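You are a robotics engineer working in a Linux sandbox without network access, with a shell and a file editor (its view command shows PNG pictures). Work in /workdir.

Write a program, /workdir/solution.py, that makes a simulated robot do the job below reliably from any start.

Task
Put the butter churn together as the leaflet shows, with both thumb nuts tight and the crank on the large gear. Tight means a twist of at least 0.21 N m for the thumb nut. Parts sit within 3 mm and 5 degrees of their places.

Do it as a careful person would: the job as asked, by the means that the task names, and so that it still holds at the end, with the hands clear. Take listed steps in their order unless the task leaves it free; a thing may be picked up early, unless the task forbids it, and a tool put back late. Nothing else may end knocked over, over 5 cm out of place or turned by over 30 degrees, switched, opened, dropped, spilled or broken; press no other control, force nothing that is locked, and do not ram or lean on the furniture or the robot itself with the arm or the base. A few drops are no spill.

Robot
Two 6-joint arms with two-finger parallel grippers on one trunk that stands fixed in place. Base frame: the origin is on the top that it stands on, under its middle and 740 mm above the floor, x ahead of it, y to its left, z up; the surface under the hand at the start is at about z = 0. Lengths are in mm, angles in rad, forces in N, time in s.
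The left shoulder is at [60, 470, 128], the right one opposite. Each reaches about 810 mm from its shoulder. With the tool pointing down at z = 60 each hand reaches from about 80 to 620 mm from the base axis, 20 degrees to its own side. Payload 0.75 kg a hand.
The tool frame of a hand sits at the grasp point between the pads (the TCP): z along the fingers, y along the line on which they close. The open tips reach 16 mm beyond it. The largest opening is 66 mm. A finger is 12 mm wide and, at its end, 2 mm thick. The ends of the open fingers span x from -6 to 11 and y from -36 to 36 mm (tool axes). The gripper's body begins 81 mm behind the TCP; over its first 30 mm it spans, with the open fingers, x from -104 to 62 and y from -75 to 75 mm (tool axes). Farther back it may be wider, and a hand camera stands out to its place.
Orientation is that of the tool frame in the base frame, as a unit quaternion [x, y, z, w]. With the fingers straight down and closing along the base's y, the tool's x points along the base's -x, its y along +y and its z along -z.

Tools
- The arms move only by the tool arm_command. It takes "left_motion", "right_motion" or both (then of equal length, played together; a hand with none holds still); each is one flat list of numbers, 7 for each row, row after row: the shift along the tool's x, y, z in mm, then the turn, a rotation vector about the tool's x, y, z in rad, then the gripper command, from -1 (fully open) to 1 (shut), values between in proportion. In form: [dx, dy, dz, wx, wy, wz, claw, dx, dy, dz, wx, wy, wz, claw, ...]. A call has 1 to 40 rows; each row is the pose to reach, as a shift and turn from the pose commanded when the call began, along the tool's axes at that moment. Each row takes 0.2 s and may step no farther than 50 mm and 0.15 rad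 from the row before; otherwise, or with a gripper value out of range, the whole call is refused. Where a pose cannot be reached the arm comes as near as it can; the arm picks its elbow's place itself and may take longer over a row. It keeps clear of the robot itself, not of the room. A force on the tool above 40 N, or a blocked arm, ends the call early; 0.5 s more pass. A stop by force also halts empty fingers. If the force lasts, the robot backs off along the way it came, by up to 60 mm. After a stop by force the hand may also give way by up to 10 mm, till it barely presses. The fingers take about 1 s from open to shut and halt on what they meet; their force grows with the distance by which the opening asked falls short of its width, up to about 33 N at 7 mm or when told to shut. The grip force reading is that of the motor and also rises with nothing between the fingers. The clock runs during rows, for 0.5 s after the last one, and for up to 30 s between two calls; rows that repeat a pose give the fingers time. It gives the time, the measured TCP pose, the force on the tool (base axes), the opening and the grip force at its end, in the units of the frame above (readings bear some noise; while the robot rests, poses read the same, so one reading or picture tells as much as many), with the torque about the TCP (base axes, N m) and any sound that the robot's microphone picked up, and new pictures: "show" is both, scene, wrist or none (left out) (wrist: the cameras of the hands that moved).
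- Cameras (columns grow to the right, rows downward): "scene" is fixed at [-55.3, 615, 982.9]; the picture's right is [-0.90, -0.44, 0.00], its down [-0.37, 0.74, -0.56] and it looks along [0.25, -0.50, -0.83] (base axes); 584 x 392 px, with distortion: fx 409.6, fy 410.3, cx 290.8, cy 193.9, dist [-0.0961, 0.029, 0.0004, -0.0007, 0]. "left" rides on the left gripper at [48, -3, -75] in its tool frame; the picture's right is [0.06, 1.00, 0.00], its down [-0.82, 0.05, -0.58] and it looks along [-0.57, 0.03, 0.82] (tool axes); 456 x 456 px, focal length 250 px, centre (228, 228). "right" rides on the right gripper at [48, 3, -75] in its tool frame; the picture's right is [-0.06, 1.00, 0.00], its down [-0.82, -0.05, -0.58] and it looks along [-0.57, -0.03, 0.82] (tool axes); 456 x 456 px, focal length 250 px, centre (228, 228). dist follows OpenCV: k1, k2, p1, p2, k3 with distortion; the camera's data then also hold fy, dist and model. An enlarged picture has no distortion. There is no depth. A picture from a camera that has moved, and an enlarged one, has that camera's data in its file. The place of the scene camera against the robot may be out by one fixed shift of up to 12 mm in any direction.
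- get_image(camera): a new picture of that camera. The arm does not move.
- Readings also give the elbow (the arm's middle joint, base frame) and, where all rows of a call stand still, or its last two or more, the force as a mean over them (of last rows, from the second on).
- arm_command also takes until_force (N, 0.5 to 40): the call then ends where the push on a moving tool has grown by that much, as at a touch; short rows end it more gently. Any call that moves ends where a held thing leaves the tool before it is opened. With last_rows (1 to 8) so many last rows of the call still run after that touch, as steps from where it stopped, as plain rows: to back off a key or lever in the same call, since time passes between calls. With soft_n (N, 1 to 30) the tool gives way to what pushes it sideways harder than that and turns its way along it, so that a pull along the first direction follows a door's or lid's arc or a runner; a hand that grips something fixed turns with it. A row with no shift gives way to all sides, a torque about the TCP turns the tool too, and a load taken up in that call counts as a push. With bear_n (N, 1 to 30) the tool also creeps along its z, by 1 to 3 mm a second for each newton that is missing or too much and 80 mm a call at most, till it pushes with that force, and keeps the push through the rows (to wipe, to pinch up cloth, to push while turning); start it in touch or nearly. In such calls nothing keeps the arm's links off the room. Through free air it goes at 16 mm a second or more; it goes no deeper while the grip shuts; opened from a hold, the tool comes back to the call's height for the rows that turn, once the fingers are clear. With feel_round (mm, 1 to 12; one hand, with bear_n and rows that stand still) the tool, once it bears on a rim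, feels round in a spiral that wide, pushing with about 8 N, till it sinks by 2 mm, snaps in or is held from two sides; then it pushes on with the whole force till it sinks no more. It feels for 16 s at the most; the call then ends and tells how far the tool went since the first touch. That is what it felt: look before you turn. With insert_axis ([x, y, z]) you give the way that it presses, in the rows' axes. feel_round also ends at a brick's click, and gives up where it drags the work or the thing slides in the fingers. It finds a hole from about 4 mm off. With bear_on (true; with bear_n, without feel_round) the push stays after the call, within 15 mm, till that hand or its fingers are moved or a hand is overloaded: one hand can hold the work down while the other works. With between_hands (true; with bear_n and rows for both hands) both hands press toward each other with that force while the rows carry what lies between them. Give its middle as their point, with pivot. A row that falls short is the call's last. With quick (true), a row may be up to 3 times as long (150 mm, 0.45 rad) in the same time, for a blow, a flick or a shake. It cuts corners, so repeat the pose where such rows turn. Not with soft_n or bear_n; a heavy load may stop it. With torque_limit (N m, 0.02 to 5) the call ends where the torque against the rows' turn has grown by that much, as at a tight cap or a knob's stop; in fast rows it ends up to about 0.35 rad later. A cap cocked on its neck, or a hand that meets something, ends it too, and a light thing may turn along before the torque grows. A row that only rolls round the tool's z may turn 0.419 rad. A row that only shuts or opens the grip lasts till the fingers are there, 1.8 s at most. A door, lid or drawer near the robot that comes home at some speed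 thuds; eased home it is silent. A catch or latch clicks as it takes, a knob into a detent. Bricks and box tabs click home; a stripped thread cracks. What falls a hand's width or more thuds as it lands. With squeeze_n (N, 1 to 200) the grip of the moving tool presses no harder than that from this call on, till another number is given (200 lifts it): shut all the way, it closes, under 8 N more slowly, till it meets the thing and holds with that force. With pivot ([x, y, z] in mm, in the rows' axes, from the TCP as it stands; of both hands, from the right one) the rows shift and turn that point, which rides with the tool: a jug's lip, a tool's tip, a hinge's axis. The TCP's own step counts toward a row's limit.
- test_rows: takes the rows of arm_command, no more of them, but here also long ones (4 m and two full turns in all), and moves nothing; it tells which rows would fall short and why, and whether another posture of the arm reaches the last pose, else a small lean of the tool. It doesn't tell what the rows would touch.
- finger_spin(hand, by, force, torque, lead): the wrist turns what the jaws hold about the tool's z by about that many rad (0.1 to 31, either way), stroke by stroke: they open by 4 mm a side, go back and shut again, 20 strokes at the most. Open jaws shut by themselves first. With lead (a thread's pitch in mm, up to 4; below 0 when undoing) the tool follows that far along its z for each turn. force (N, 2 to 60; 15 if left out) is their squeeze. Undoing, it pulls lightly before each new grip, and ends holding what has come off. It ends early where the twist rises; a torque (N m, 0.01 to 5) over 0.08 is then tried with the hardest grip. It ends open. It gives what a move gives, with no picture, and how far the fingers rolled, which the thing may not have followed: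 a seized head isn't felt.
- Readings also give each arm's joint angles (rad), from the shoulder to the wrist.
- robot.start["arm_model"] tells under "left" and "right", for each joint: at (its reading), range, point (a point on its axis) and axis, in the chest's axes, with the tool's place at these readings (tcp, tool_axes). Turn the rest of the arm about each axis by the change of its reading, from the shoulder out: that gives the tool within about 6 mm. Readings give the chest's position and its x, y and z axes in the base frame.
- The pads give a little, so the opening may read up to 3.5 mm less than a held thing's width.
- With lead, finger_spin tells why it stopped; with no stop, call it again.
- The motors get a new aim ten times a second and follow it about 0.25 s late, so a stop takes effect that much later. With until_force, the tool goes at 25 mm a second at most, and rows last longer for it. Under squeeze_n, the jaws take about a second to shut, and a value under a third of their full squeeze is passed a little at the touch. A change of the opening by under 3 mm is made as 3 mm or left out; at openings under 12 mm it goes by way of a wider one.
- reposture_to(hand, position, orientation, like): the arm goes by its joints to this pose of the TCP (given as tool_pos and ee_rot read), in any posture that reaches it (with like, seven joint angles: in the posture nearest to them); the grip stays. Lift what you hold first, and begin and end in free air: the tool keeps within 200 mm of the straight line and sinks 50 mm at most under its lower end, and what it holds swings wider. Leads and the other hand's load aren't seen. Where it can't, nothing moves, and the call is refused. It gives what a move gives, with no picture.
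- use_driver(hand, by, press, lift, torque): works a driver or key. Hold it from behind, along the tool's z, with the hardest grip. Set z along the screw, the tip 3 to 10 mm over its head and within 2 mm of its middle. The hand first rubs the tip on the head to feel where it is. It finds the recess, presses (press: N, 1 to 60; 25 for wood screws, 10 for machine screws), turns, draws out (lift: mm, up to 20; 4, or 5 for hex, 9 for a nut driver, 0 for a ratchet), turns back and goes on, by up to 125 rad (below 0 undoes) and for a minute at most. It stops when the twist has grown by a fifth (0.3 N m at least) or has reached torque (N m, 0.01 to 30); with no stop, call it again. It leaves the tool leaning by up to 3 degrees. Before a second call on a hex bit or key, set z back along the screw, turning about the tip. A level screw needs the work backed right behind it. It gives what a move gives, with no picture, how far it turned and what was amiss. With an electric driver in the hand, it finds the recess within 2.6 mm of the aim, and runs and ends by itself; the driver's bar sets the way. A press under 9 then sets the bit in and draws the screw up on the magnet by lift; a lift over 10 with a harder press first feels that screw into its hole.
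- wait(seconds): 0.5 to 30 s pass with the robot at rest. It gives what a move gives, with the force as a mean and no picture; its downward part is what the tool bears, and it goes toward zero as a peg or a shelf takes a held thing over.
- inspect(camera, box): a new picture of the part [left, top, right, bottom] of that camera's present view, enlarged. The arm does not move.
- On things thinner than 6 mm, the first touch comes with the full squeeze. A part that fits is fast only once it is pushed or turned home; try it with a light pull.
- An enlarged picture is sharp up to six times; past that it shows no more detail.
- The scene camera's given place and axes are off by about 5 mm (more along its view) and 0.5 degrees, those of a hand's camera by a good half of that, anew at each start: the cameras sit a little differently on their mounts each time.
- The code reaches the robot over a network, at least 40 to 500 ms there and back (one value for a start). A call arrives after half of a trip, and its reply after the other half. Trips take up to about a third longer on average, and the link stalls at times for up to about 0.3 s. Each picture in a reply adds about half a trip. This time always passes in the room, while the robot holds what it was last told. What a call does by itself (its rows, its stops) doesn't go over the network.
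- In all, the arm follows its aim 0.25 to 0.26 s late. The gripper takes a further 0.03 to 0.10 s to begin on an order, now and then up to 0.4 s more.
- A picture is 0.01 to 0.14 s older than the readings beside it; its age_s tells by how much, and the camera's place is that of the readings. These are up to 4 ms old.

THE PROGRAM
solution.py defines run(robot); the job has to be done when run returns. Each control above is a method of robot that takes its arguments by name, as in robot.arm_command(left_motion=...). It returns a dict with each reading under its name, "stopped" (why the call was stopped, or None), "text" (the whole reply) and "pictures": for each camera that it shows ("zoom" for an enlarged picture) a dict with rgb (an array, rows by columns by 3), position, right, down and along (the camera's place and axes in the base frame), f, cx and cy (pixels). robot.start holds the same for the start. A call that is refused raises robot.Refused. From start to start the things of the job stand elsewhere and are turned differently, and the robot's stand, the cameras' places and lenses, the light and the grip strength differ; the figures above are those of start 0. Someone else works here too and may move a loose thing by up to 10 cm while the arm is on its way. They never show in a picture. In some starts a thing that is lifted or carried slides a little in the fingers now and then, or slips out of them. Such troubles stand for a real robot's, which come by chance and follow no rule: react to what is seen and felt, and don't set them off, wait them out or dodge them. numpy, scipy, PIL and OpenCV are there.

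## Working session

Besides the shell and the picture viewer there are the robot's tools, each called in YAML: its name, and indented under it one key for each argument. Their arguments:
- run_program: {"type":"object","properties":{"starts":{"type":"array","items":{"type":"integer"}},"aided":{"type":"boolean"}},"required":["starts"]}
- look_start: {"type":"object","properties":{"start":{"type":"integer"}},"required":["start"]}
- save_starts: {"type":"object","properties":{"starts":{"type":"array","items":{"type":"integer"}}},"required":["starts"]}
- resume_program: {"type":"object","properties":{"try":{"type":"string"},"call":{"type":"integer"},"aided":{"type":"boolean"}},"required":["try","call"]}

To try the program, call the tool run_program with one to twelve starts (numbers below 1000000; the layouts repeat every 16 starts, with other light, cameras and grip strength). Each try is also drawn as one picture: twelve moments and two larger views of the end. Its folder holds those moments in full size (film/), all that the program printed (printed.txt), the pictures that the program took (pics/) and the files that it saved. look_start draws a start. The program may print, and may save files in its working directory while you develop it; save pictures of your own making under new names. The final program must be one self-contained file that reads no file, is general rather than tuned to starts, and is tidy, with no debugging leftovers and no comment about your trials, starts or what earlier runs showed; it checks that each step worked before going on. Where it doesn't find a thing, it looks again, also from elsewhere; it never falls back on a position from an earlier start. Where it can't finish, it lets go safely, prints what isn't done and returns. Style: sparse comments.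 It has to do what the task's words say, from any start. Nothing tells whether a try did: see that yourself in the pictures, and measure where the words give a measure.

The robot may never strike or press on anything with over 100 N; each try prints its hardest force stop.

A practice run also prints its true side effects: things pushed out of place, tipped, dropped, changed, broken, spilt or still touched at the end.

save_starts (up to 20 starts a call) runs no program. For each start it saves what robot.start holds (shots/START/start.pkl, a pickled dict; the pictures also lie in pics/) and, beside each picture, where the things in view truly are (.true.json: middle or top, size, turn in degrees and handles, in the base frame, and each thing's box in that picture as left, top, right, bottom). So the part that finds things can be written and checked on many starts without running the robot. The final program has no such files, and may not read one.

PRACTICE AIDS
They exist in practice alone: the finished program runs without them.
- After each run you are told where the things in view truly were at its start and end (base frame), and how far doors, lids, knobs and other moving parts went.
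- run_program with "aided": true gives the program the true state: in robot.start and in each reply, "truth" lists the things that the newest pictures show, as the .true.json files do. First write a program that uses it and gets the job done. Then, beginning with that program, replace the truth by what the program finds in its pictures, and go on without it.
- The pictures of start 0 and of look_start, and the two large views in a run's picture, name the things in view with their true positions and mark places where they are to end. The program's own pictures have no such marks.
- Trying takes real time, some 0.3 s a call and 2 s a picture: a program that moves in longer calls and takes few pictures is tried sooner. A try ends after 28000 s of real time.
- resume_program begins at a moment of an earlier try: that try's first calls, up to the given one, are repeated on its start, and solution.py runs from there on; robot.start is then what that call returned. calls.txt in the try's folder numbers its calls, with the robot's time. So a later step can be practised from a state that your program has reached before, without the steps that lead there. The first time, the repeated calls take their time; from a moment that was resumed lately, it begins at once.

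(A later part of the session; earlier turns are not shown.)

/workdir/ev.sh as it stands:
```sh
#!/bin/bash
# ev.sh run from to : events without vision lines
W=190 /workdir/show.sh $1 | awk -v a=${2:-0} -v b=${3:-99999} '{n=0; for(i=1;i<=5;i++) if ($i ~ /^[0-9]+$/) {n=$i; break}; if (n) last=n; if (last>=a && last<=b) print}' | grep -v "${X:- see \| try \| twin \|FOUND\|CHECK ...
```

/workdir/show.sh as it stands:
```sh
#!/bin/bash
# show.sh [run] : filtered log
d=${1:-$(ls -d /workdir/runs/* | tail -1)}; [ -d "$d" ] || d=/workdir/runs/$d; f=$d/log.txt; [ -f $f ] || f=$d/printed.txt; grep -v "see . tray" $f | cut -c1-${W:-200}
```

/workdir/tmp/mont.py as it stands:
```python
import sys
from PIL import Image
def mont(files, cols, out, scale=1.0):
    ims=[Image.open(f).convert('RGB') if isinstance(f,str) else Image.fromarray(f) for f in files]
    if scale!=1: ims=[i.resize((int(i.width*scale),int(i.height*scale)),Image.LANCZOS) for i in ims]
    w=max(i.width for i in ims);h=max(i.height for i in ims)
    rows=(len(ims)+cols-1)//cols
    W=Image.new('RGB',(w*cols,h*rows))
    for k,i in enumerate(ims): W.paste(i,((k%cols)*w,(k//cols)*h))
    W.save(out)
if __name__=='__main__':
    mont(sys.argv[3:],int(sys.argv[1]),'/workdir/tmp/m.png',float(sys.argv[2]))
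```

run_program:
  starts: [45,46,47,48,49,50,51,52,53,54]

```text
start 45: the program ran to its end; ended at 1010 s after 579 calls; force stops 0; side effects: none; picture: runs/033_start45/film.png
truly, at the start (base frame, mm): churn stand middle [296.0, -18.0, 82.0], turned -146.0 degrees; churn jar middle [247.0, 202.0, 64.0], turned 77.0 degrees; churn dasher middle [302.0, 349.0, 77.0], turned -57.0 degrees; churn lid middle [374.0, -319.0, 22.0], turned -88.0 degrees; small gear middle [282.0, -307.0, 14.0], turned -88.0 degrees; large gear middle [240.0, -248.0, 22.0], turned -88.0 degrees; churn crank middle [229.0, -374.0, 26.0], turned -88.0 degrees; thumb nut middle [400.0, 263.0, 12.0], turned 70.0 degrees; thumb nut middle [287.0, -406.0, 12.0], turned -143.0 degrees; churn leaflet middle [563.0, -44.0, 133.0], turned -93.0 degrees; grey prep tray middle [312.0, -321.0, 6.0], turned -88.0 degrees; teal prep tray middle [307.0, 266.0, 6.0], turned -89.0 degrees; napkin middle [276.0, -634.0, 18.0], its own corners [[254.0, -635.0, 1.0], [209.0, -707.0, 1.0], [303.0, -636.0, 1.0], [311.0, -510.0, 3.0]], 23% lying open
truly, at the end (base frame, mm): churn stand middle [294.0, -13.0, 82.0], turned -144.0 degrees; churn jar middle [294.0, -14.0, 76.0], turned 94.0 degrees; churn dasher middle [295.0, -14.0, 95.0], turned -66.0 degrees; churn lid middle [295.0, -13.0, 148.0], turned -144.0 degrees; small gear middle [295.0, -14.0, 158.0], turned -65.0 degrees; large gear middle [319.0, -46.0, 166.0], turned -89.0 degrees; churn crank middle [319.0, -19.0, 191.0], turned 91.0 degrees; thumb nut middle [363.0, 37.0, 155.0], turned -9.0 degrees; thumb nut middle [226.0, -64.0, 155.0], turned -102.0 degrees; napkin middle [276.0, -634.0, 18.0],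 its own corners [[254.0, -635.0, 1.0], [209.0, -707.0, 1.0], [303.0, -636.0, 1.0], [311.0, -510.0, 3.0]], 23% lying open; grey prep tray middle [312.0, -321.0, 6.0], turned -88.0 degrees; teal prep tray middle [307.0, 266.0, 6.0], turned -89.0 degrees
DONE 579 calls, clock 1010.3 troubles []

start 46: the program ran to its end; ended at 3565 s after 1855 calls; force stops 0; side effects: none; picture: runs/033_start46/film.png
truly, at the start (base frame, mm): churn stand middle [340.0, 73.0, 82.0], turned -145.0 degrees; churn jar middle [385.0, 331.0, 64.0], turned -100.0 degrees; churn dasher middle [390.0, 458.0, 77.0], turned 178.0 degrees; churn lid middle [430.0, -240.0, 22.0], turned -90.0 degrees; small gear middle [338.0, -225.0, 14.0], turned -90.0 degrees; large gear middle [298.0, -165.0, 22.0], turned -90.0 degrees; churn crank middle [167.0, -242.0, 22.0], turned -48.0 degrees; thumb nut middle [290.0, 367.0, 12.0], turned -19.0 degrees; thumb nut middle [337.0, -288.0, 12.0], turned 9.0 degrees; grey prep tray middle [368.0, -240.0, 6.0], turned -90.0 degrees; churn leaflet middle [603.0, 141.0, 133.0], turned -90.0 degrees; teal prep tray middle [340.0, 394.0, 6.0], turned -100.0 degrees
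truly, at the end (base frame, mm): churn stand middle [346.0, 101.0, 82.0], turned -137.0 degrees; churn jar middle [345.0, 100.0, 76.0], turned -151.0 degrees; churn dasher middle [347.0, 101.0, 95.0], turned 138.0 degrees; churn lid middle [347.0, 100.0, 148.0], turned -137.0 degrees; small gear middle [347.0, 101.0, 158.0], turned 52.0 degrees; large gear middle [374.0, 71.0, 166.0], turned -120.0 degrees; churn crank middle [188.0, 195.0, 22.0], turned -18.0 degrees; thumb nut middle [408.0, 159.0, 155.0], turned -34.0 degrees; thumb nut middle [283.0, 43.0, 155.0], turned 9.0 degrees; teal prep tray middle [340.0, 394.0, 6.0], turned -100.0 degrees; napkin middle [326.0, -534.0, 18.0], its own corners [[304.0, -535.0, 1.0], [258.0, -607.0, 1.0], [353.0, -536.0, 1.0], [361.0, -410.0, 3.0]], 23% lying open; grey prep tray middle [368.0, -240.0, 6.0], turned -90.0 degrees; churn leaflet middle [603.0, 141.0, 133.0], turned -90.0 degrees
FAILED ['the small gear is not where it was', 'the crank does not go in', 'the crank does not go down', 'the crank does not go in', 'the crank does not go in', 'the crank does not go in', 'the crank does not go down', 'the crank does not go down', 'the left arm was stopped: stopped in row 7 (left hand): the '] Traceback (most recent call last):
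  File "solution.py", line 2069, in run
    go(robot)
    ~~^^^^^^^
  File "solution.py", line 2083, in go
    B.persist(name, step)
    ~~~~~~~~~^^^^^^^^^^^^
  File "solution.py", line 1915, in persist
    raise Halt("no try worked")
churn.Halt: no try worked

start 47: the program ran to its end; ended at 935 s after 591 calls; force stops 0; side effects: none; picture: runs/033_start47/film.png
truly, at the start (base frame, mm): churn stand middle [333.0, -42.0, 82.0], turned -3.0 degrees; churn jar middle [395.0, 276.0, 64.0], turned -100.0 degrees; churn dasher middle [289.0, 366.0, 77.0], turned -29.0 degrees; churn lid middle [430.0, -340.0, 22.0], turned -90.0 degrees; small gear middle [338.0, -325.0, 14.0], turned -90.0 degrees; large gear middle [298.0, -265.0, 22.0], turned -90.0 degrees; churn crank middle [166.0, -324.0, 22.0], turned -83.0 degrees; thumb nut middle [394.0, 382.0, 12.0], turned -170.0 degrees; thumb nut middle [343.0, -405.0, 12.0], turned 90.0 degrees; teal prep tray middle [351.0, 340.0, 6.0], turned -100.0 degrees; grey prep tray middle [368.0, -340.0, 6.0], turned -90.0 degrees; napkin middle [326.0, -634.0, 18.0], its own corners [[304.0, -635.0, 1.0], [259.0, -707.0, 1.0], [353.0, -636.0, 1.0], [361.0, -510.0, 3.0]], 23% lying open
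truly, at the end (base frame, mm): churn stand middle [329.0, -64.0, 82.0], turned -11.0 degrees; churn jar middle [329.0, -65.0, 76.0], turned 165.0 degrees; churn dasher middle [330.0, -64.0, 95.0], turned -70.0 degrees; churn lid middle [329.0, -64.0, 148.0], turned 169.0 degrees; small gear middle [330.0, -64.0, 158.0], turned -70.0 degrees; large gear middle [322.0, -104.0, 166.0], turned -106.0 degrees; churn crank middle [330.0, -78.0, 191.0], turned 74.0 degrees; thumb nut middle [246.0, -48.0, 155.0], turned 105.0 degrees; thumb nut middle [413.0, -80.0, 155.0], turned 34.0 degrees; napkin middle [326.0, -634.0, 18.0], its own corners [[304.0, -635.0, 1.0], [259.0, -707.0, 1.0], [353.0, -636.0, 1.0], [361.0, -510.0, 3.0]], 23% lying open; teal prep tray middle [351.0, 340.0, 6.0], turned -100.0 degrees; grey prep tray middle [368.0, -340.0, 6.0], turned -90.0 degrees
DONE 591 calls, clock 935.4 troubles []

start 48: the program ran to its end; ended at 1180 s after 591 calls; force stops 0; side effects: none; picture: runs/033_start48/film.png
truly, at the start (base frame, mm): churn stand middle [304.0, 27.0, 82.0], turned 6.0 degrees; churn jar middle [444.0, 378.0, 64.0], turned -89.0 degrees; churn dasher middle [311.0, 461.0, 77.0], turned 52.0 degrees; churn lid middle [441.0, -282.0, 22.0], turned 81.0 degrees; small gear middle [338.0, -225.0, 14.0], turned -90.0 degrees; large gear middle [298.0, -165.0, 22.0], turned -90.0 degrees; churn crank middle [153.0, -281.0, 22.0], turned -26.0 degrees; thumb nut middle [279.0, -348.0, 12.0], turned -24.0 degrees; grey prep tray middle [368.0, -240.0, 6.0], turned -90.0 degrees; teal prep tray middle [389.0, 432.0, 6.0], turned -89.0 degrees; napkin middle [326.0, -534.0, 18.0], its own corners [[304.0, -535.0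, 1.0], [259.0, -607.0, 1.0], [353.0, -536.0, 1.0], [361.0, -410.0, 3.0]], 23% lying open
truly, at the end (base frame, mm): churn stand middle [302.0, 42.0, 82.0], turned 10.0 degrees; churn jar middle [302.0, 41.0, 76.0], turned -109.0 degrees; churn dasher middle [302.0, 42.0, 95.0], turned 25.0 degrees; churn lid middle [302.0, 42.0, 148.0], turned 10.0 degrees; small gear middle [302.0, 41.0, 158.0], turned -155.0 degrees; large gear middle [295.0, 83.0, 166.0], turned -5.0 degrees; churn crank middle [292.0, 56.0, 191.0], turned -95.0 degrees; thumb nut middle [385.0, 56.0, 155.0], turned -145.0 degrees; thumb nut middle [218.0, 27.0, 155.0], turned 118.0 degrees; napkin middle [326.0, -534.0, 18.0], its own corners [[304.0, -535.0, 1.0], [259.0, -607.0, 1.0], [353.0, -536.0, 1.0], [361.0, -410.0, 3.0]], 23% lying open; teal prep tray middle [389.0, 432.0, 6.0], turned -89.0 degrees; grey prep tray middle [368.0, -240.0, 6.0], turned -90.0 degrees
DONE 591 calls, clock 1180.1 troubles ['the dasher is not where it was']

start 49: the program ran to its end; ended at 1231 s after 672 calls; force stops 0; side effects: none; picture: runs/033_start49/film.png
truly, at the start (base frame, mm): churn stand middle [262.0, 250.0, 82.0], turned 104.0 degrees; churn jar middle [347.0, 545.0, 64.0], turned 178.0 degrees; churn dasher middle [221.0, 639.0, 77.0], turned -75.0 degrees; churn lid middle [382.0, -124.0, 22.0], turned -91.0 degrees; small gear middle [290.0, -108.0, 14.0], turned -91.0 degrees; large gear middle [274.0, -30.0, 22.0], turned 89.0 degrees; churn crank middle [124.0, -154.0, 22.0], turned 165.0 degrees; thumb nut middle [247.0, 501.0, 12.0], turned -59.0 degrees; thumb nut middle [294.0, -188.0, 12.0], turned 89.0 degrees; napkin middle [276.0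, -384.0, 18.0], its own corners [[254.0, -385.0, 1.0], [208.0, -457.0, 1.0], [303.0, -386.0, 1.0], [311.0, -260.0, 3.0]], 23% lying open; churn leaflet middle [563.0, 230.0, 133.0], turned -90.0 degrees; teal prep tray middle [290.0, 595.0, 6.0], turned -75.0 degrees; grey prep tray middle [320.0, -123.0, 6.0], turned -91.0 degrees
truly, at the end (base frame, mm): churn stand middle [258.0, 252.0, 82.0], turned 103.0 degrees; churn jar middle [258.0, 250.0, 76.0], turned 113.0 degrees; churn dasher middle [259.0, 250.0, 95.0], turned -138.0 degrees; churn lid middle [259.0, 251.0, 148.0], turned -77.0 degrees; small gear middle [259.0, 251.0, 158.0], turned -48.0 degrees; large gear middle [299.0, 260.0, 166.0], turned 115.0 degrees; churn crank middle [310.0, 236.0, 191.0], turned -65.0 degrees; thumb nut middle [239.0, 334.0, 155.0], turned -125.0 degrees; thumb nut middle [278.0, 169.0, 155.0], turned 96.0 degrees; napkin middle [276.0, -384.0, 18.0], its own corners [[254.0, -385.0, 1.0], [208.0, -457.0, 1.0], [303.0, -386.0, 1.0], [311.0, -260.0, 3.0]], 23% lying open; teal prep tray middle [290.0, 595.0, 6.0], turned -75.0 degrees
DONE 672 calls, clock 1231.3 troubles ['the nut is not where it was', 'the right arm was stopped: stopped in row 8 (right hand): th']

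start 50: the program ran to its end; ended at 2075 s after 917 calls; force stops 0; side effects: none; picture: runs/033_start50/film.png
truly, at the start (base frame, mm): churn stand middle [319.0, 0.0, 82.0], turned 30.0 degrees; churn jar middle [382.0, 262.0, 64.0], turned -106.0 degrees; churn dasher middle [296.0, 412.0, 77.0], turned 55.0 degrees; churn lid middle [430.0, -290.0, 22.0], turned -90.0 degrees; small gear middle [338.0, -275.0, 14.0], turned -90.0 degrees; large gear middle [283.0, -201.0, 22.0], turned -26.0 degrees; churn crank middle [164.0, -254.0, 22.0], turned 84.0 degrees; thumb nut middle [470.0, 381.0, 12.0], turned 5.0 degrees; thumb nut middle [335.0, -397.0, 12.0], turned 103.0 degrees; grey prep tray middle [368.0, -290.0, 6.0], turned -90.0 degrees; churn leaflet middle [613.0, 30.0, 133.0], turned -90.0 degrees; teal prep tray middle [344.0, 330.0, 6.0], turned -106.0 degrees; napkin middle [326.0, -584.0, 18.0], its own corners [[304.0, -585.0, 1.0], [258.0, -657.0, 1.0], [353.0, -586.0, 1.0], [361.0, -460.0, 3.0]], 23% lying open
truly, at the end (base frame, mm): churn stand middle [318.0, 6.0, 82.0], turned 35.0 degrees; churn jar middle [319.0, 6.0, 76.0], turned -116.0 degrees; churn dasher middle [319.0, 6.0, 95.0], turned 34.0 degrees; churn lid middle [319.0, 6.0, 148.0], turned -145.0 degrees; small gear middle [319.0, 6.0, 158.0], turned 125.0 degrees; large gear middle [342.0, -27.0, 166.0], turned -62.0 degrees; churn crank middle [354.0, -50.0, 191.0], turned -62.0 degrees; thumb nut middle [388.0, 55.0, 155.0], turned -56.0 degrees; thumb nut middle [249.0, -43.0, 155.0], turned -103.0 degrees; napkin middle [326.0, -584.0, 18.0], its own corners [[304.0, -585.0, 1.0], [258.0, -657.0, 1.0], [353.0, -586.0, 1.0],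 [361.0, -460.0, 3.0]], 23% lying open; teal prep tray middle [344.0, 330.0, 6.0], turned -106.0 degrees; grey prep tray middle [368.0, -290.0, 6.0], turned -90.0 degrees
DONE 917 calls, clock 2075.0 troubles ['the left arm was stopped: stopped in row 12 (left hand): the', 'the right arm was stopped: stopped in row 7 (right hand): th', 'the right arm was stopped: stopped in row 20 (right hand): t', 'the right arm was stopped: stopped in row 14 (right hand): t']

start 51: the program ran to its end; ended at 1249 s after 682 calls; force stops 0; side effects: none; picture: runs/033_start51/film.png
truly, at the start (base frame, mm): churn stand middle [299.0, 58.0, 82.0], turned 95.0 degrees; churn jar middle [305.0, 278.0, 64.0], turned -149.0 degrees; churn dasher middle [236.0, 405.0, 77.0], turned -86.0 degrees; churn lid middle [380.0, -290.0, 22.0], turned -90.0 degrees; small gear middle [288.0, -300.0, 14.0], turned -13.0 degrees; large gear middle [248.0, -215.0, 22.0], turned -90.0 degrees; churn crank middle [134.0, -249.0, 22.0], turned 136.0 degrees; thumb nut middle [379.0, 412.0, 12.0], turned -132.0 degrees; thumb nut middle [293.0, -355.0, 12.0], turned 90.0 degrees; churn leaflet middle [559.0, 22.0, 133.0], turned -90.0 degrees; grey prep tray middle [318.0, -290.0, 6.0], turned -90.0 degrees; teal prep tray middle [295.0, 348.0, 6.0], turned -86.0 degrees
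truly, at the end (base frame, mm): churn stand middle [295.0, 55.0, 82.0], turned 94.0 degrees; churn jar middle [295.0, 55.0, 76.0], turned -156.0 degrees; churn dasher middle [296.0, 55.0, 95.0], turned -139.0 degrees; churn lid middle [295.0, 54.0, 148.0], turned -86.0 degrees; small gear middle [295.0, 55.0, 158.0], turned -140.0 degrees; large gear middle [336.0, 58.0, 166.0], turned -169.0 degrees; churn crank middle [341.0, 32.0, 191.0], turned -79.0 degrees; thumb nut middle [289.0, 139.0, 155.0], turned -163.0 degrees; thumb nut middle [300.0, -30.0, 155.0], turned 121.0 degrees; napkin middle [276.0, -584.0, 18.0], its own corners [[254.0, -585.0, 1.0], [209.0, -657.0, 1.0], [303.0, -586.0, 1.0], [311.0, -460.0, 3.0]], 23% lying open; teal prep tray middle [295.0, 348.0, 6.0], turned -86.0 degrees; grey prep tray middle [318.0, -290.0, 6.0], turned -90.0 degrees
DONE 682 calls, clock 1249.0 troubles ['the fingers missed the small gear (opening 27.0)', 'the small gear does not go in']

start 52: the program ran to its end; ended at 517 s after 289 calls; force stops 0; side effects: churn jar is still touched; picture: runs/033_start52/film.png
truly, at the start (base frame, mm): churn stand middle [348.0, -50.0, 82.0], turned 172.0 degrees; churn jar middle [389.0, 273.0, 64.0], turned -77.0 degrees; churn dasher middle [302.0, 406.0, 77.0], turned -164.0 degrees; churn lid middle [428.0, -329.0, 22.0], turned -92.0 degrees; small gear middle [336.0, -310.0, 14.0], turned -92.0 degrees; large gear middle [299.0, -249.0, 22.0], turned -92.0 degrees; churn crank middle [152.0, -343.0, 22.0], turned 56.0 degrees; thumb nut middle [404.0, 409.0, 12.0], turned 8.0 degrees; thumb nut middle [329.0, -371.0, 12.0], turned -169.0 degrees; grey prep tray middle [366.0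, -326.0, 6.0], turned -92.0 degrees; teal prep tray middle [371.0, 342.0, 6.0], turned -85.0 degrees; churn leaflet middle [613.0, -20.0, 133.0], turned -90.0 degrees; napkin middle [326.0, -634.0, 18.0], its own corners [[304.0, -635.0, 1.0], [259.0, -707.0, 1.0], [353.0, -636.0, 1.0], [361.0, -510.0, 3.0]], 23% lying open
truly, at the end (base frame, mm): churn stand middle [348.0, -51.0, 82.0], turned 172.0 degrees; churn jar middle [222.0, 203.0, 185.0], turned -171.0 degrees; churn dasher middle [333.0, 419.0, 77.0], turned -160.0 degrees; churn lid middle [428.0, -329.0, 22.0], turned -92.0 degrees; small gear middle [336.0, -310.0, 14.0], turned -92.0 degrees; large gear middle [299.0, -249.0, 22.0], turned -92.0 degrees; churn crank middle [152.0, -343.0, 22.0], turned 56.0 degrees; thumb nut middle [435.0, 430.0, 12.0], turned 13.0 degrees; thumb nut middle [329.0, -371.0, 12.0], turned -169.0 degrees; teal prep tray middle [407.0, 360.0, 6.0], turned -81.0 degrees; napkin middle [326.0, -634.0, 18.0], its own corners [[304.0, -635.0, 1.0], [259.0, -707.0, 1.0], [353.0, -636.0, 1.0], [361.0, -510.0, 3.0]], 23% lying open; grey prep tray middle [366.0, -326.0, 6.0], turned -92.0 degrees; churn leaflet middle [613.0, -20.0, 133.0], turned -90.0 degrees
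FAILED ['the jar does not go in', 'the left arm was stopped: out of reach', 'the left arm has no clear way', 'the left arm has no clear way', 'the left arm has no clear way', 'the left arm has no clear way', 'the left arm has no clear way', 'the left arm has no clear way'] Traceback (most recent call last):
  File "solution.py", line 2069, in run
    go(robot)
    ~~^^^^^^^
  File "solution.py", line 2083, in go
    B.persist(name, step)
    ~~~~~~~~~^^^^^^^^^^^^
  File "solution.py", line 1915, in persist
    raise Halt("no try worked")
churn.Halt: no try worked

start 53: the program ran to its end; ended at 1135 s after 662 calls; force stops 0; side effects: none; picture: runs/033_start53/film.png
truly, at the start (base frame, mm): churn stand middle [311.0, -128.0, 82.0], turned -25.0 degrees; churn jar middle [449.0, 234.0, 64.0], turned -87.0 degrees; churn dasher middle [361.0, 367.0, 77.0], turned 127.0 degrees; churn lid middle [435.0, -382.0, 22.0], turned -91.0 degrees; small gear middle [343.0, -364.0, 14.0], turned -91.0 degrees; large gear middle [305.0, -304.0, 22.0], turned -91.0 degrees; churn crank middle [153.0, -357.0, 22.0], turned -81.0 degrees; thumb nut middle [359.0, 260.0, 12.0], turned 61.0 degrees; thumb nut middle [346.0, -445.0, 12.0], turned 89.0 degrees; grey prep tray middle [373.0, -380.0, 6.0], turned -91.0 degrees; teal prep tray middle [392.0, 287.0, 6.0], turned -87.0 degrees; napkin middle [326.0, -684.0, 18.0], its own corners [[304.0, -685.0, 1.0], [258.0, -757.0, 1.0], [353.0, -686.0, 1.0], [361.0, -560.0, 3.0]], 23% lying open; churn leaflet middle [613.0, -70.0, 133.0], turned -90.0 degrees
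truly, at the end (base frame, mm): churn stand middle [309.0, -131.0, 82.0], turned -25.0 degrees; churn jar middle [309.0, -133.0, 76.0], turned -94.0 degrees; churn dasher middle [309.0, -131.0, 95.0], turned 65.0 degrees; churn lid middle [309.0, -131.0, 148.0], turned 155.0 degrees; small gear middle [309.0, -131.0, 158.0], turned -25.0 degrees; large gear middle [292.0, -168.0, 166.0], turned -34.0 degrees; churn crank middle [270.0, -153.0, 191.0], turned 146.0 degrees; thumb nut middle [232.0, -96.0, 155.0], turned -132.0 degrees; thumb nut middle [386.0, -167.0, 155.0], turned 153.0 degrees; grey prep tray middle [373.0, -380.0, 6.0], turned -91.0 degrees; napkin middle [326.0, -684.0, 18.0], its own corners [[304.0, -685.0, 1.0], [258.0, -757.0, 1.0], [353.0, -686.0, 1.0], [361.0, -560.0, 3.0]], 23% lying open; teal prep tray middle [392.0, 287.0, 6.0], turned -87.0 degrees
DONE 662 calls, clock 1134.4 troubles []

start 54: the program ran to its end; ended at 930 s after 599 calls; force stops 0; side effects: none; picture: runs/033_start54/film.png
truly, at the start (base frame, mm): churn stand middle [283.0, 36.0, 82.0], turned 136.0 degrees; churn jar middle [356.0, 330.0, 64.0], turned -96.0 degrees; churn dasher middle [236.0, 457.0, 77.0], turned -8.0 degrees; churn lid middle [380.0, -256.0, 22.0], turned -88.0 degrees; small gear middle [292.0, -260.0, 14.0], turned 13.0 degrees; large gear middle [261.0, -171.0, 22.0], turned -115.0 degrees; churn crank middle [235.0, -312.0, 26.0], turned -88.0 degrees; thumb nut middle [403.0, 439.0, 12.0], turned 169.0 degrees; thumb nut middle [282.0, -338.0, 12.0], turned -179.0 degrees; napkin middle [276.0, -584.0, 18.0], its own corners [[254.0, -585.0, 1.0], [208.0, -657.0, 1.0], [303.0, -586.0, 1.0], [311.0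, -460.0, 3.0]], 23% lying open; grey prep tray middle [318.0, -259.0, 6.0], turned -88.0 degrees; teal prep tray middle [307.0, 390.0, 6.0], turned -96.0 degrees
truly, at the end (base frame, mm): churn stand middle [284.0, 35.0, 82.0], turned 133.0 degrees; churn jar middle [285.0, 34.0, 76.0], turned -124.0 degrees; churn dasher middle [284.0, 35.0, 95.0], turned -62.0 degrees; churn lid middle [284.0, 35.0, 148.0], turned -47.0 degrees; small gear middle [284.0, 35.0, 158.0], turned -62.0 degrees; large gear middle [314.0, 63.0, 166.0], turned -179.0 degrees; churn crank middle [314.0, 89.0, 191.0], turned 91.0 degrees; thumb nut middle [226.0, 97.0, 155.0], turned 99.0 degrees; thumb nut middle [342.0, -27.0, 155.0], turned -129.0 degrees; napkin middle [276.0, -584.0, 18.0], its own corners [[254.0, -585.0, 1.0], [208.0, -657.0, 1.0], [303.0, -586.0, 1.0], [311.0, -460.0, 3.0]], 23% lying open; teal prep tray middle [307.0, 390.0, 6.0], turned -96.0 degrees; grey prep tray middle [318.0, -258.0, 6.0], turned -88.0 degrees
DONE 599 calls, clock 929.5 troubles []
```

```bash
cd /workdir; grep CHECKP runs/033_start46/log.txt | tr '\n' ' '; n=$(grep "CHECKPOINT smallgear" runs/033_start46/log.txt | awk '{print $NF}'); X=' see \| try \| twin \|CHECKP\|examine\|\[plan\|>> ' C=150 ./ev.sh 033_start46 $((n-45)) $((n+215)) | head -75
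```

```text
== CHECKPOINT survey call 57 == CHECKPOINT jar call 88 == CHECKPOINT dasher call 132 == CHECKPOINT lid call 184 == CHECKPOINT reach0 call 184 == CHECKPOINT nut0 call 215 == CHECKPOINT screw0 call 313 == CHECKPOINT reach1 call 313 == CHECKPOINT nut1 call 353 == CHECKPOINT screw1 call 439 == CHECKPOINT smallgear call 495 == CHECKPOINT largegear call 529   453 FOUND small gear (389.2 -191.5 0.0 | -0.4 -0.3 yaw -97.2)
  [seize] 464 w 13.4 gf 23.9 off [ 0.57  0.47  0.56 -0.06  0.03  0.16]
  [gauge] 466 True w 13.4 in hand (-8.2 -0.1 26.2 | -23.2 0.1 yaw -179.8)
  [gauge] 471 True w 13.4 in hand (-8.1 -0.0 26.2 | -22.5 0.4 yaw -179.8)
  [approach] 479 (-0.2 1.0 22.4 | 0.1 -0.1 yaw 90.1) want yaw 90
    481 dip to 14.3 from [ 0.09  0.15 22.4   0.07] got [-0.42  0.03 14.98  0.05]
  [lower] 487 (-0.2 0.8 -1.2 | -0.0 -0.5 yaw 90.0)
  [sits] 495 small gear True (-1.7 0.4 0.0 | -0.1 -0.4 yaw 89.7)
=== STEP put on the large gear 495
  [seize] 506 w 19.2 gf 24.6 off [-0.16  0.81 -0.21 -0.19 -0.04 -0.02]
  [gauge] 508 True w 19.2 in hand (-3.8 -1.8 29.2 | -20.7 -11.4 yaw 30.3)
  [gauge] 512 True w 10.8 in hand (-6.0 -3.5 42.5 | -21.2 -12.1 yaw 31.2)
  [approach] 516 (-1.5 -1.0 21.7 | -0.6 -0.2 yaw 172.0) want yaw 172
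    520 dip to 12.5 from [ 0.19  0.27 22.25  0.03] got [-0.13 -0.08 14.58  0.07]
  [gauge] 523 True w 10.8 in hand (-7.0 -3.9 42.5 | -22.2 -12.6 yaw 31.3)
  [lower] 525 (-0.7 -0.3 0.7 | 0.3 0.0 yaw 172.1)
  [sits] 529 large gear True (-0.3 -0.1 0.3 | -0.5 0.2 yaw 171.6)
=== STEP put on the crank 529
  [seize] 542 w 21.1 gf 24.2 off [ 0.3  -0.71  0.73  0.16  0.04 -0.11]
  [gauge] 544 True w 21.1 in hand (-3.9 0.1 17.7 | 22.5 0.2 yaw -0.7)
  [gauge] 549 True w 21.1 in hand (-3.7 0.3 17.3 | 22.1 0.2 yaw -1.2)
  [approach] 556 (0.5 0.2 16.8 | 0.3 0.1 yaw -179.9) want yaw 180
    563 dip to 8.0 from [-0.7  -0.34 20.72 -0.06] got [ 1.73  0.94 13.66 -0.1 ]
  [scrub] 564 r 1.0 [ 3.55  0.05 13.6  -0.33]
    565 dip to 16.5 from [ 3.55  0.05 13.6  -0.33] got [ 3.57  0.29 16.14 -0.27]
    568 dip to 8.0 from [ 0.03 -0.27 14.8  -0.01] got [ 0.98  0.45 14.37 -0.11]
  [scrub] 569 r 1.5 [ 5.24  2.72 14.37  0.17]
    580 dip to 8.0 from [ 1.51 -0.35 14.68  4.23] got [ 2.01  0.33 14.46  4.15]
  [scrub] 581 r 1.0 [ 4.56  1.1  14.56  3.99]
    592 dip to 8.0 from [ 0.42  0.12 13.58 -4.79] got [ 0.65  0.12 13.47 -4.92]
  [scrub] 593 r 1.0 [ 1.36  0.06 13.42 -4.95]
    594 dip to 16.5 from [ 1.36  0.06 13.42 -4.95] got [-2.44  3.66 14.6  -4.58]
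    605 dip to 8.0 from [-1.93 -0.82 15.68  0.3 ] got [-0.84 -1.05 13.81  0.22]
  [scrub] 606 r 1.0 [ 0.97 -0.02 13.86  0.15]
    607 dip to 16.5 from [ 0.97 -0.02 13.86  0.15] got [ 0.46 -0.48 13.81  0.16]
    618 dip to 8.0 from [-3.04  1.03 13.39  0.16] got [-2.72  3.48 13.3   0.3 ]
  [scrub] 619 r 1.0 [-1.09  5.13 12.7   0.28]
    620 dip to 16.5 from [-1.09  5.13 12.7   0.28] got [-2.72  4.75 12.93  0.42]
    626 dip to 8.0 from [-0.89 -2.16 15.93  4.2 ] got [ 0.13 -1.2  13.66  4.02]
  [scrub] 627 r 1.0 [ 1.3   1.5  13.79  4.17]
    628 dip to 16.5 from [ 1.3   1.5  13.79  4.17] got [ 0.25  1.39 13.61  4.1 ]
    638 dip to 8.0 from [ 1.79 -1.62 13.94 -4.06] got [ 2.74 -0.96 14.12 -3.98]
  [scrub] 639 r 1.0 [ 3.54  0.33 14.08 -3.92]
    640 dip to 16.5 from [ 3.54  0.33 14.08 -3.92] got [ 3.09  0.15 14.15 -3.92]
    646 dip to 8.0 from [ 1.25  0.78 15.93 -0.21] got [ 2.75  2.32 13.89 -0.21]
  [scrub] 647 r 1.0 [ 3.8   4.62 13.84  0.02]
    648 dip to 16.5 from [ 3.8   4.62 13.84  0.02] got [ 2.62  3.83 14.11 -0.12]
    657 dip to 8.0 from [-0.49  2.14 13.76 -0.16] got [ 0.43  2.99 13.44 -0.36]
  [scrub] 658 r 1.0 [ 0.39  3.4  13.56 -0.29]
  ## TROUBLE the crank does not go in
Could not yet put on the crank: the crank does not go in
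  [gauge] 665 True w 21.1 in hand (-4.6 0.2 18.6 | 18.4 0.4 yaw -0.0)
  [approach] 668 (-0.3 1.0 16.9 | -0.1 -0.2 yaw 59.8) want yaw 60
  [lower] 674 (-0.2 0.7 -0.4 | 0.1 0.2 yaw 60.1)
  682 FOUND crank (200.5 -148.1 2.0 | -1.7 -2.3 yaw 60.2)
  [seize] 693 w 16.8 gf 23.9 off [ 0.13  0.97  0.86 -0.18 -0.02 -0.12]
  [gauge] 695 True w 16.8 in hand (26.8 2.2 33.6 | -0.5 0.1 yaw 59.5)
  [gauge] 701 True w 16.8 in hand (27.1 2.7 35.0 | 1.4 3.1 yaw 61.5)
  [approach] 704 (0.5 0.2 17.4 | -0.3 -0.2 yaw -105.1) want yaw 255
  [lower] 710 (-0.2 -0.1 -0.1 | -0.3 0.2 yaw -105.0)
```

```bash
cd /workdir && X='CHECKP\|\[plan\|>> \|see . stand\|see . nut\|see . lid\|see . jar\|see . dasher' C=150 ./ev.sh 033_start46 495 572; ls runs/033_start46/ov05[0-7]*.jpg | xargs -n1 basename | tr '\n' ' '
```

```text
    495 see r small gear f629 n292 q0.75 m0.60 [0.67 2.83 2.27] [0.15 1.15 0.26]
  [sits] 495 small gear True (-1.7 0.4 0.0 | -0.1 -0.4 yaw 89.7)
=== STEP put on the large gear 495
    499 see r large gear f250 n452 q0.72 m0.42 [ 1.02  0.33 -0.2 ] [ 0.39 -0.68  0.09]
    500 see r large gear f695 n539 q0.71 m0.43 [0.25 0.06 0.67] [ 0.11 -0.73 -0.12]
    502 see r large gear f640 n530 q0.72 m0.40 [-0.92  0.45 -0.49] [ 0.26 -0.49 -0.02]
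  [seize] 506 w 19.2 gf 24.6 off [-0.16  0.81 -0.21 -0.19 -0.04 -0.02]
    508 see r large gear f495 n431 q0.69 m0.61 [-0.11 -0.07  0.21] [ 0.55  0.65 -0.07]
  [gauge] 508 True w 19.2 in hand (-3.8 -1.8 29.2 | -20.7 -11.4 yaw 30.3)
    512 see r large gear f493 n405 q0.58 m0.18 [  1.96   1.35 -13.86] [-0.98  0.9  -1.09]
  [gauge] 512 True w 10.8 in hand (-6.0 -3.5 42.5 | -21.2 -12.1 yaw 31.2)
    513 see r small gear f250 n97 q0.77 m0.53 [-0.76 -2.54  2.22] [-0.16  0.41  0.2 ]
    513 see r large gear f250 n381 q0.68 m0.26 [ 0.49  0.24 -0.83] [-0.17  0.42  0.17]
    516 see r small gear f387 n154 q0.73 m0.60 [ 0.1   0.38 -0.51] [-0.74  0.28  0.02]
    516 see r large gear f387 n399 q0.57 m0.24 [ 0.1  -0.02 -0.07] [-0.51  0.96  0.01]
  [approach] 516 (-1.5 -1.0 21.7 | -0.6 -0.2 yaw 172.0) want yaw 172
    520 dip to 12.5 from [ 0.19  0.27 22.25  0.03] got [-0.13 -0.08 14.58  0.07]
    522 see r small gear f359 n62 q0.66 m0.00 [ 0.1  -0.07 -0.08] [-0.44 -0.08 -0.27]
    522 see r large gear f359 n396 q0.54 m0.22 [ 0.1   0.05 -0.23] [-0.03  0.33 -0.16]
    523 see r large gear f535 n396 q0.59 m0.19 [-0.03 -0.05  0.07] [ 0.07  0.31 -0.17]
  [gauge] 523 True w 10.8 in hand (-7.0 -3.9 42.5 | -22.2 -12.6 yaw 31.3)
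    525 see r small gear f351 n62 q0.66 m0.00 [ 0.1   0.07 -0.11] [-0.24 -0.18 -0.31]
    525 see r large gear f351 n394 q0.57 m0.18 [ 0.17  0.07 -0.57] [-0.39  0.1   0.17]
  [lower] 525 (-0.7 -0.3 0.7 | 0.3 0.0 yaw 172.1)
    529 see r small gear f438 n276 q0.76 m0.62 [ 0.31  0.22 -0.41] [ 0.29 -0.59  0.05]
    529 see r large gear f438 n533 q0.56 m0.18 [ 0.14 -0.01 -0.56] [ 0.02  0.91 -0.44]
  [sits] 529 large gear True (-0.3 -0.1 0.3 | -0.5 0.2 yaw 171.6)
=== STEP put on the crank 529
    533 see r crank f250 n180 q0.91 m0.56 [-0.61 -0.05 -0.4 ] [ 0.1  -0.01 -0.21]
    534 see r crank f603 n270 q0.86 m0.53 [ 0.08  0.12 -0.54] [0.22 0.04 0.1 ]
    536 see r crank f513 n275 q0.85 m0.47 [ 0.15 -0.37 -0.49] [0.13 0.1  0.  ]
  [seize] 542 w 21.1 gf 24.2 off [ 0.3  -0.71  0.73  0.16  0.04 -0.11]
    544 see r crank f312 n238 q0.82 m0.62 [-0.2   0.17 -0.66] [0.44 1.04 0.8 ]
  [gauge] 544 True w 21.1 in hand (-3.9 0.1 17.7 | 22.5 0.2 yaw -0.7)
    549 see r crank f314 n239 q0.77 m0.65 [-0.34 -0.15  0.35] [0.16 0.44 0.44]
  [gauge] 549 True w 21.1 in hand (-3.7 0.3 17.3 | 22.1 0.2 yaw -1.2)
    550 see r small gear f250 n198 q0.76 m0.68 [ 0.42  0.53 -0.49] [ 0.1  -0.02  0.03]
    550 see r large gear f250 n298 q0.65 m0.26 [-0.45 -0.11  0.27] [ 0.36 -0.11 -0.02]
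    550 see r crank f250 n225 q0.84 m0.68 [ 0.72 -0.06 -0.65] [-0.04 -0.9  -0.02]
    551 see r small gear f302 n240 q0.75 m0.73 [ 0.09  0.19 -0.13] [ 0.28 -0.04  0.1 ]
    551 see r large gear f302 n350 q0.65 m0.26 [-0.03  0.05 -0.16] [ 0.13  0.03 -0.03]
    551 see r crank f302 n236 q0.82 m0.64 [ 0.24 -0.02 -0.21] [-0.01  0.01 -0.03]
    556 see r small gear f279 n170 q0.78 m0.70 [-0.09  0.09  0.1 ] [0.23 0.02 0.13]
    556 see r large gear f279 n127 q0.96 m0.00 [-0.19 -0.04  0.27] [-0.04 -0.01 -0.05]
    556 see r crank f279 n235 q0.75 m0.53 [ 0.01  0.02 -0.04] [ 0.15 -0.16  0.05]
  [approach] 556 (0.5 0.2 16.8 | 0.3 0.1 yaw -179.9) want yaw 180
    563 dip to 8.0 from [-0.7  -0.34 20.72 -0.06] got [ 1.73  0.94 13.66 -0.1 ]
  [scrub] 564 r 1.0 [ 3.55  0.05 13.6  -0.33]
    565 dip to 16.5 from [ 3.55  0.05 13.6  -0.33] got [ 3.57  0.29 16.14 -0.27]
    566 see r small gear f277 n138 q0.78 m0.67 [-0.06  0.07  0.07] [0.28 0.08 0.13]
    566 see r large gear f277 n107 q0.97 m0.00 [ 0.02  0.23 -0.08] [ 0.01 -0.09 -0.04]
    566 see r crank f277 n237 q0.76 m0.49 [-0.55  0.01  0.41] [ 0.08  0.78 -0.1 ]
    568 dip to 8.0 from [ 0.03 -0.27 14.8  -0.01] got [ 0.98  0.45 14.37 -0.11]
  [scrub] 569 r 1.5 [ 5.24  2.72 14.37  0.17]
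    570 see r small gear f270 n126 q0.79 m0.63 [-0.1   0.    0.11] [0.21 0.08 0.09]
    570 see r large gear f270 n89 q0.94 m0.00 [ 0.06  0.15 -0.11] [-0.02 -0.03 -0.03]
    570 see r crank f270 n234 q0.73 m0.47 [-0.06  0.03  0.1 ] [ 0.03  0.21 -0.11]
ov0500.jpg ov0502.jpg ov0508.jpg ov0512.jpg ov0513.jpg ov0516.jpg ov0522.jpg ov0523.jpg ov0525.jpg ov0529.jpg ov0533.jpg ov0534.jpg ov0536.jpg ov0544.jpg ov0549.jpg ov0550.jpg ov0551.jpg ov0556.jpg ov0566.jpg ov0570.jpg 
```

```bash
cd /workdir && python3 tmp/mont.py 3 0.55 runs/033_start46/ov0{508,512,525,529,551,556}.jpg
```

```text
(no output)
```

View /workdir/tmp/m.png

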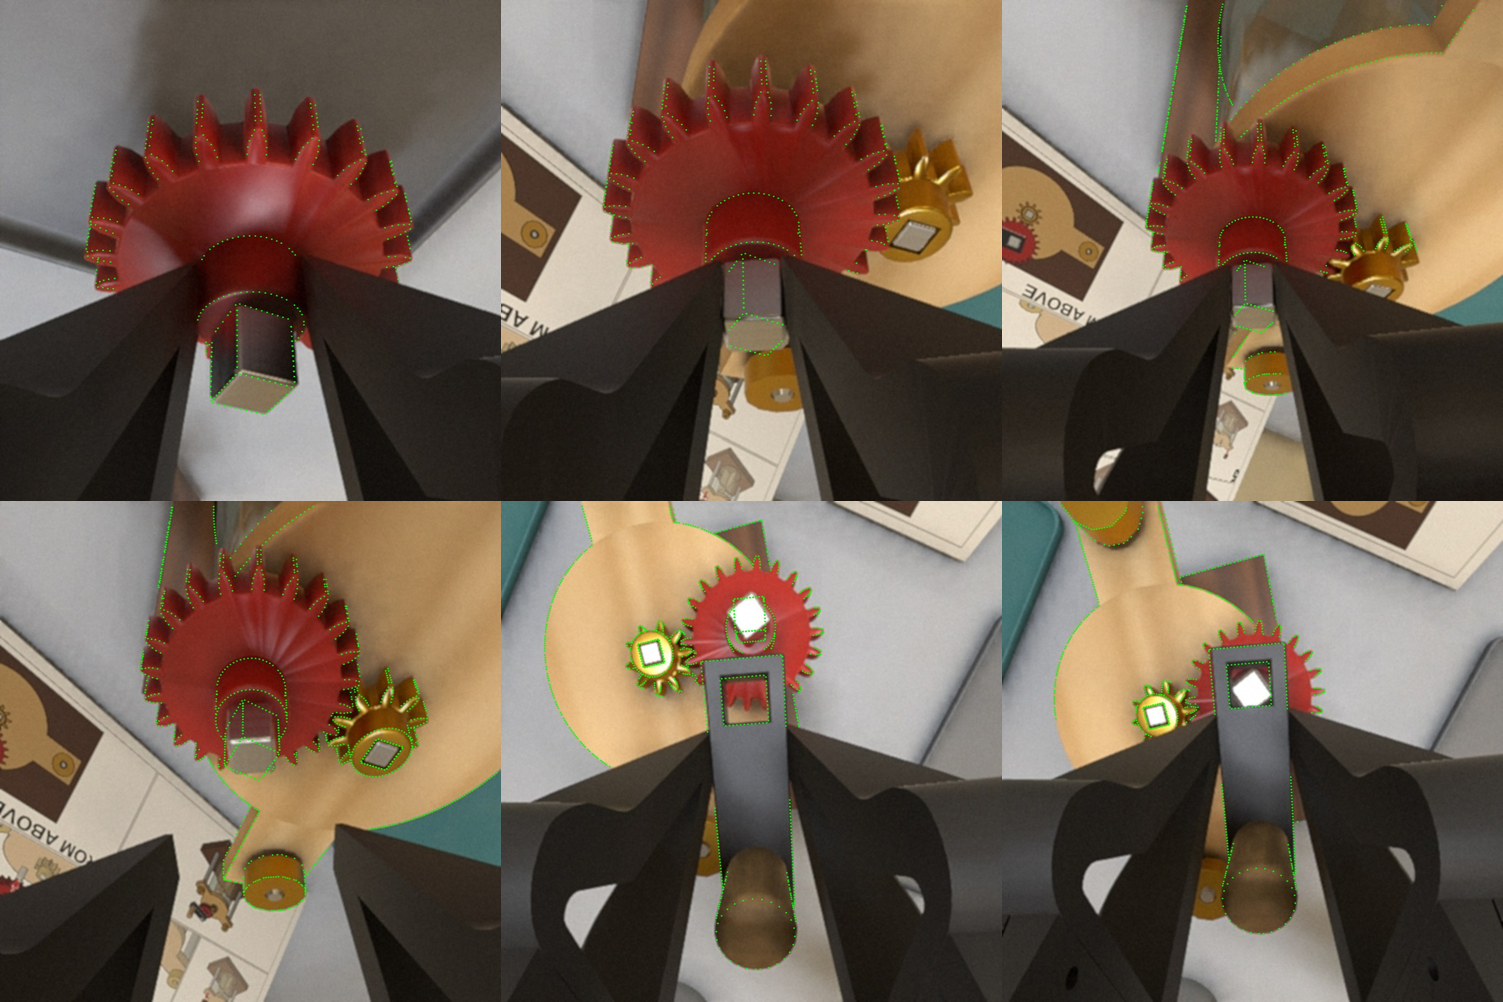

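```bash
cd /workdir && X='CHECKP\|>> \|examine\|FOUND\|see . nut\|see . lid\|see . dasher' C=190 ./ev.sh 033_start52 40 105 | head -70
```

```text
    42 see r stand f250 n125 q0.95 m0.55 [-1.99 -0.99 -2.38] [-0.2   0.39 -0.19]
    42 see r large gear f250 n116 q0.79 m0.52 [ 0.03 -0.05  0.05] [ 0.05  0.04 -0.01]
=== STEP put the jar in the stand 46
  [plan] 46 left jar cost 3.4 lean 12 yaw -41
  [plan] 46 right jar cost inf
    52 see l jar f250 n376 q0.86 m0.55 [-1.15  0.02  0.2 ] [-0.01 -0.22  0.82]
    53 see l jar f394 n443 q0.79 m0.60 [ 0.01 -0.07 -0.12] [-0.05 -0.07  0.37]
    55 see l jar f360 n431 q0.78 m0.62 [0.32 0.27 0.02] [ 0.05 -0.12  0.28]
  [seize] 63 w 4.6 gf 29.4 off [-0.2  -0.53 -0.34  0.02 -0.06 -0.15]
    65 see l jar f266 n266 q0.53 m0.43 [ 0.91  3.1  -0.08] [ 4.79 -1.36 -0.47]
    65 see l jar f266 n303 q0.55 m0.45 [1.28 5.14 3.5 ] [ 5.27 -1.45 -0.14]
  [gauge] 65 True w 4.8 in hand (36.2 40.8 106.0 | -7.1 13.6 yaw -44.3)
    70 see l jar f262 n285 q0.63 m0.46 [ 1.58 -0.33  1.31] [ 0.14 -0.45  0.28]
  [gauge] 70 True w 4.8 in hand (35.5 41.3 104.4 | -6.7 13.7 yaw -44.4)
    71 see l stand f250 n369 q0.88 m0.35 [-1.03  4.82 -7.04] [ 0.74  0.19 -0.26]
    71 see l jar f250 n248 q0.60 m0.46 [0.33 0.07 0.24] [-0.07 -0.24 -0.19]
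    71 see l large gear f250 n147 q0.83 m0.28 [ 0.65 -0.68 -0.82] [ 0.1  -0.    0.09]
    72 see l stand f448 n473 q0.93 m0.29 [ 0.05 -0.06 -0.77] [ 0.11 -0.24  0.27]
    72 see l jar f448 n340 q0.48 m0.36 [-0.16  0.05  0.08] [-0.07 -0.16 -0.2 ]
    73 see l jar f258 n249 q0.61 m0.45 [-0.13  0.02 -0.18] [ 0.04 -0.   -0.07]
  [gauge] 73 True w 4.8 in hand (35.8 41.1 104.4 | -6.6 13.7 yaw -44.5)
    77 see l stand f360 n417 q0.94 m0.62 [ 0.22 -0.13  0.68] [-0.03 -0.28  0.14]
    77 see l jar f360 n259 q0.60 m0.34 [-1.23  1.9   1.53] [ 0.36 -0.67 -1.8 ]
  [approach] 77 (-0.6 1.0 12.2 | -0.1 -0.2 yaw 14.1) want yaw 15
    79 dip to 1.7 from [ 0.27 -0.37 12.91 -0.22] got [ 0.25 -0.45 10.7  -0.24]
  [scrub] 80 r 1.0 [ 2.19 -2.91  9.92 -0.23]
    81 see l stand f348 n409 q0.97 m0.60 [0.22 0.25 0.23] [-0.01 -0.17  0.19]
    81 see l jar f348 n264 q0.59 m0.28 [-3.14  5.17 -0.48] [ 1.64  0.49 -1.14]
    87 dip to 1.7 from [ 0.64 -0.31  9.    0.12] got [ 0.98 -0.91  8.6  -0.16]
  [scrub] 88 r 1.5 [ 1.75 -1.37  8.52 -0.13]
    89 see l stand f339 n409 q0.95 m0.61 [ 0.04 -0.16  0.17] [-0.04 -0.2   0.13]
    89 see l jar f339 n290 q0.55 m0.32 [-0.75  0.73  1.24] [-0.12 -0.05 -0.2 ]
    95 dip to 1.7 from [ 1.06  0.01  9.23 -0.12] got [ 2.06 -0.74  8.91 -0.15]
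  [scrub] 96 r 1.0 [ 3.68 -2.13  9.18 -0.24]
    97 see l stand f368 n418 q0.96 m0.58 [-0.01  0.14  0.17] [-0.04 -0.13  0.11]
    97 see l jar f368 n278 q0.54 m0.30 [-1.02  3.28 -0.58] [ 0.98 -0.25  0.01]
    98 see l jar f262 n272 q0.63 m0.35 [-2.28  2.49  1.15] [ 0.59  0.67 -0.58]
  [gauge] 98 True w 4.8 in hand (38.6 38.2 102.4 | -8.5 15.9 yaw -42.4)
```

```bash
cd /workdir && python3 tmp/mont.py 3 0.55 runs/033_start52/ov00{55,65,70,72,77,89}.jpg;  X=' see \|CHECKP\|examine\|FOUND\|\[plan' C=330 ./ev.sh 033_start52 140 999 | grep -v 'dip\|scrub' | head -30
```

```text
  ## TROUBLE the jar does not go in
Could not yet put the jar in the stand: the jar does not go in
  [gauge] 176 False w 4.8 in hand (41.2 35.9 101.5 | -13.9 19.6 yaw -43.0)
  [gauge] 181 False w 4.8 in hand (41.2 36.0 101.5 | -13.9 19.6 yaw -43.0)
  [approach] 181 (-0.0 0.8 15.0 | 0.1 -0.2 yaw -75.2) want yaw 285
  [gauge] 184 False w 4.8 in hand (41.2 36.0 101.5 | -13.9 19.6 yaw -43.0)
  [lower] 184 (1.8 -2.5 8.9 | -0.1 0.4 yaw -74.9)
  [gauge] 192 False w 4.8 in hand (41.2 36.0 101.5 | -13.9 19.6 yaw -43.0)
  [gauge] 205 False w 4.8 in hand (41.2 36.0 101.5 | -13.9 19.6 yaw -43.0)
  [gauge] 215 False w 4.8 in hand (41.2 36.0 101.5 | -13.9 19.6 yaw -43.0)
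  [gauge] 228 False w 4.8 in hand (41.2 36.0 101.5 | -13.9 19.6 yaw -43.0)
  [gauge] 237 False w 4.8 in hand (41.2 36.0 101.5 | -13.9 19.6 yaw -43.0)
  [gauge] 250 False w 4.8 in hand (41.2 36.0 101.5 | -13.9 19.6 yaw -43.0)
  [gauge] 263 False w 4.8 in hand (41.2 36.0 101.5 | -13.9 19.6 yaw -43.0)
  [gauge] 273 True w 4.8 in hand (209.9 -41.9 185.9 | TILT 98 toward -30)
  >> 283 arm_command left hand out of reach, approached as far as the arm can: row 21 (row 21: joint 5 at its end (1 is at the shoulder); short by 4.0 mm and 0.017 rad)
  ## TROUBLE the left arm was stopped: out of reach
Could not yet put the jar in the stand: the left arm was stopped: out of reach
  ## TROUBLE the left arm has no clear way
Could not yet put the jar in the stand: the left arm has no clear way
  ## TROUBLE the left arm has no clear way
Could not yet put the jar in the stand: the left arm has no clear way
  ## TROUBLE the left arm has no clear way
Could not yet put the jar in the stand: the left arm has no clear way
  ## TROUBLE the left arm has no clear way
Could not yet put the jar in the stand: the left arm has no clear way
  ## TROUBLE the left arm has no clear way
Could not yet put the jar in the stand: the left arm has no clear way
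  ## TROUBLE the left arm has no clear way
Could not yet put the jar in the stand: the left arm has no clear way
```

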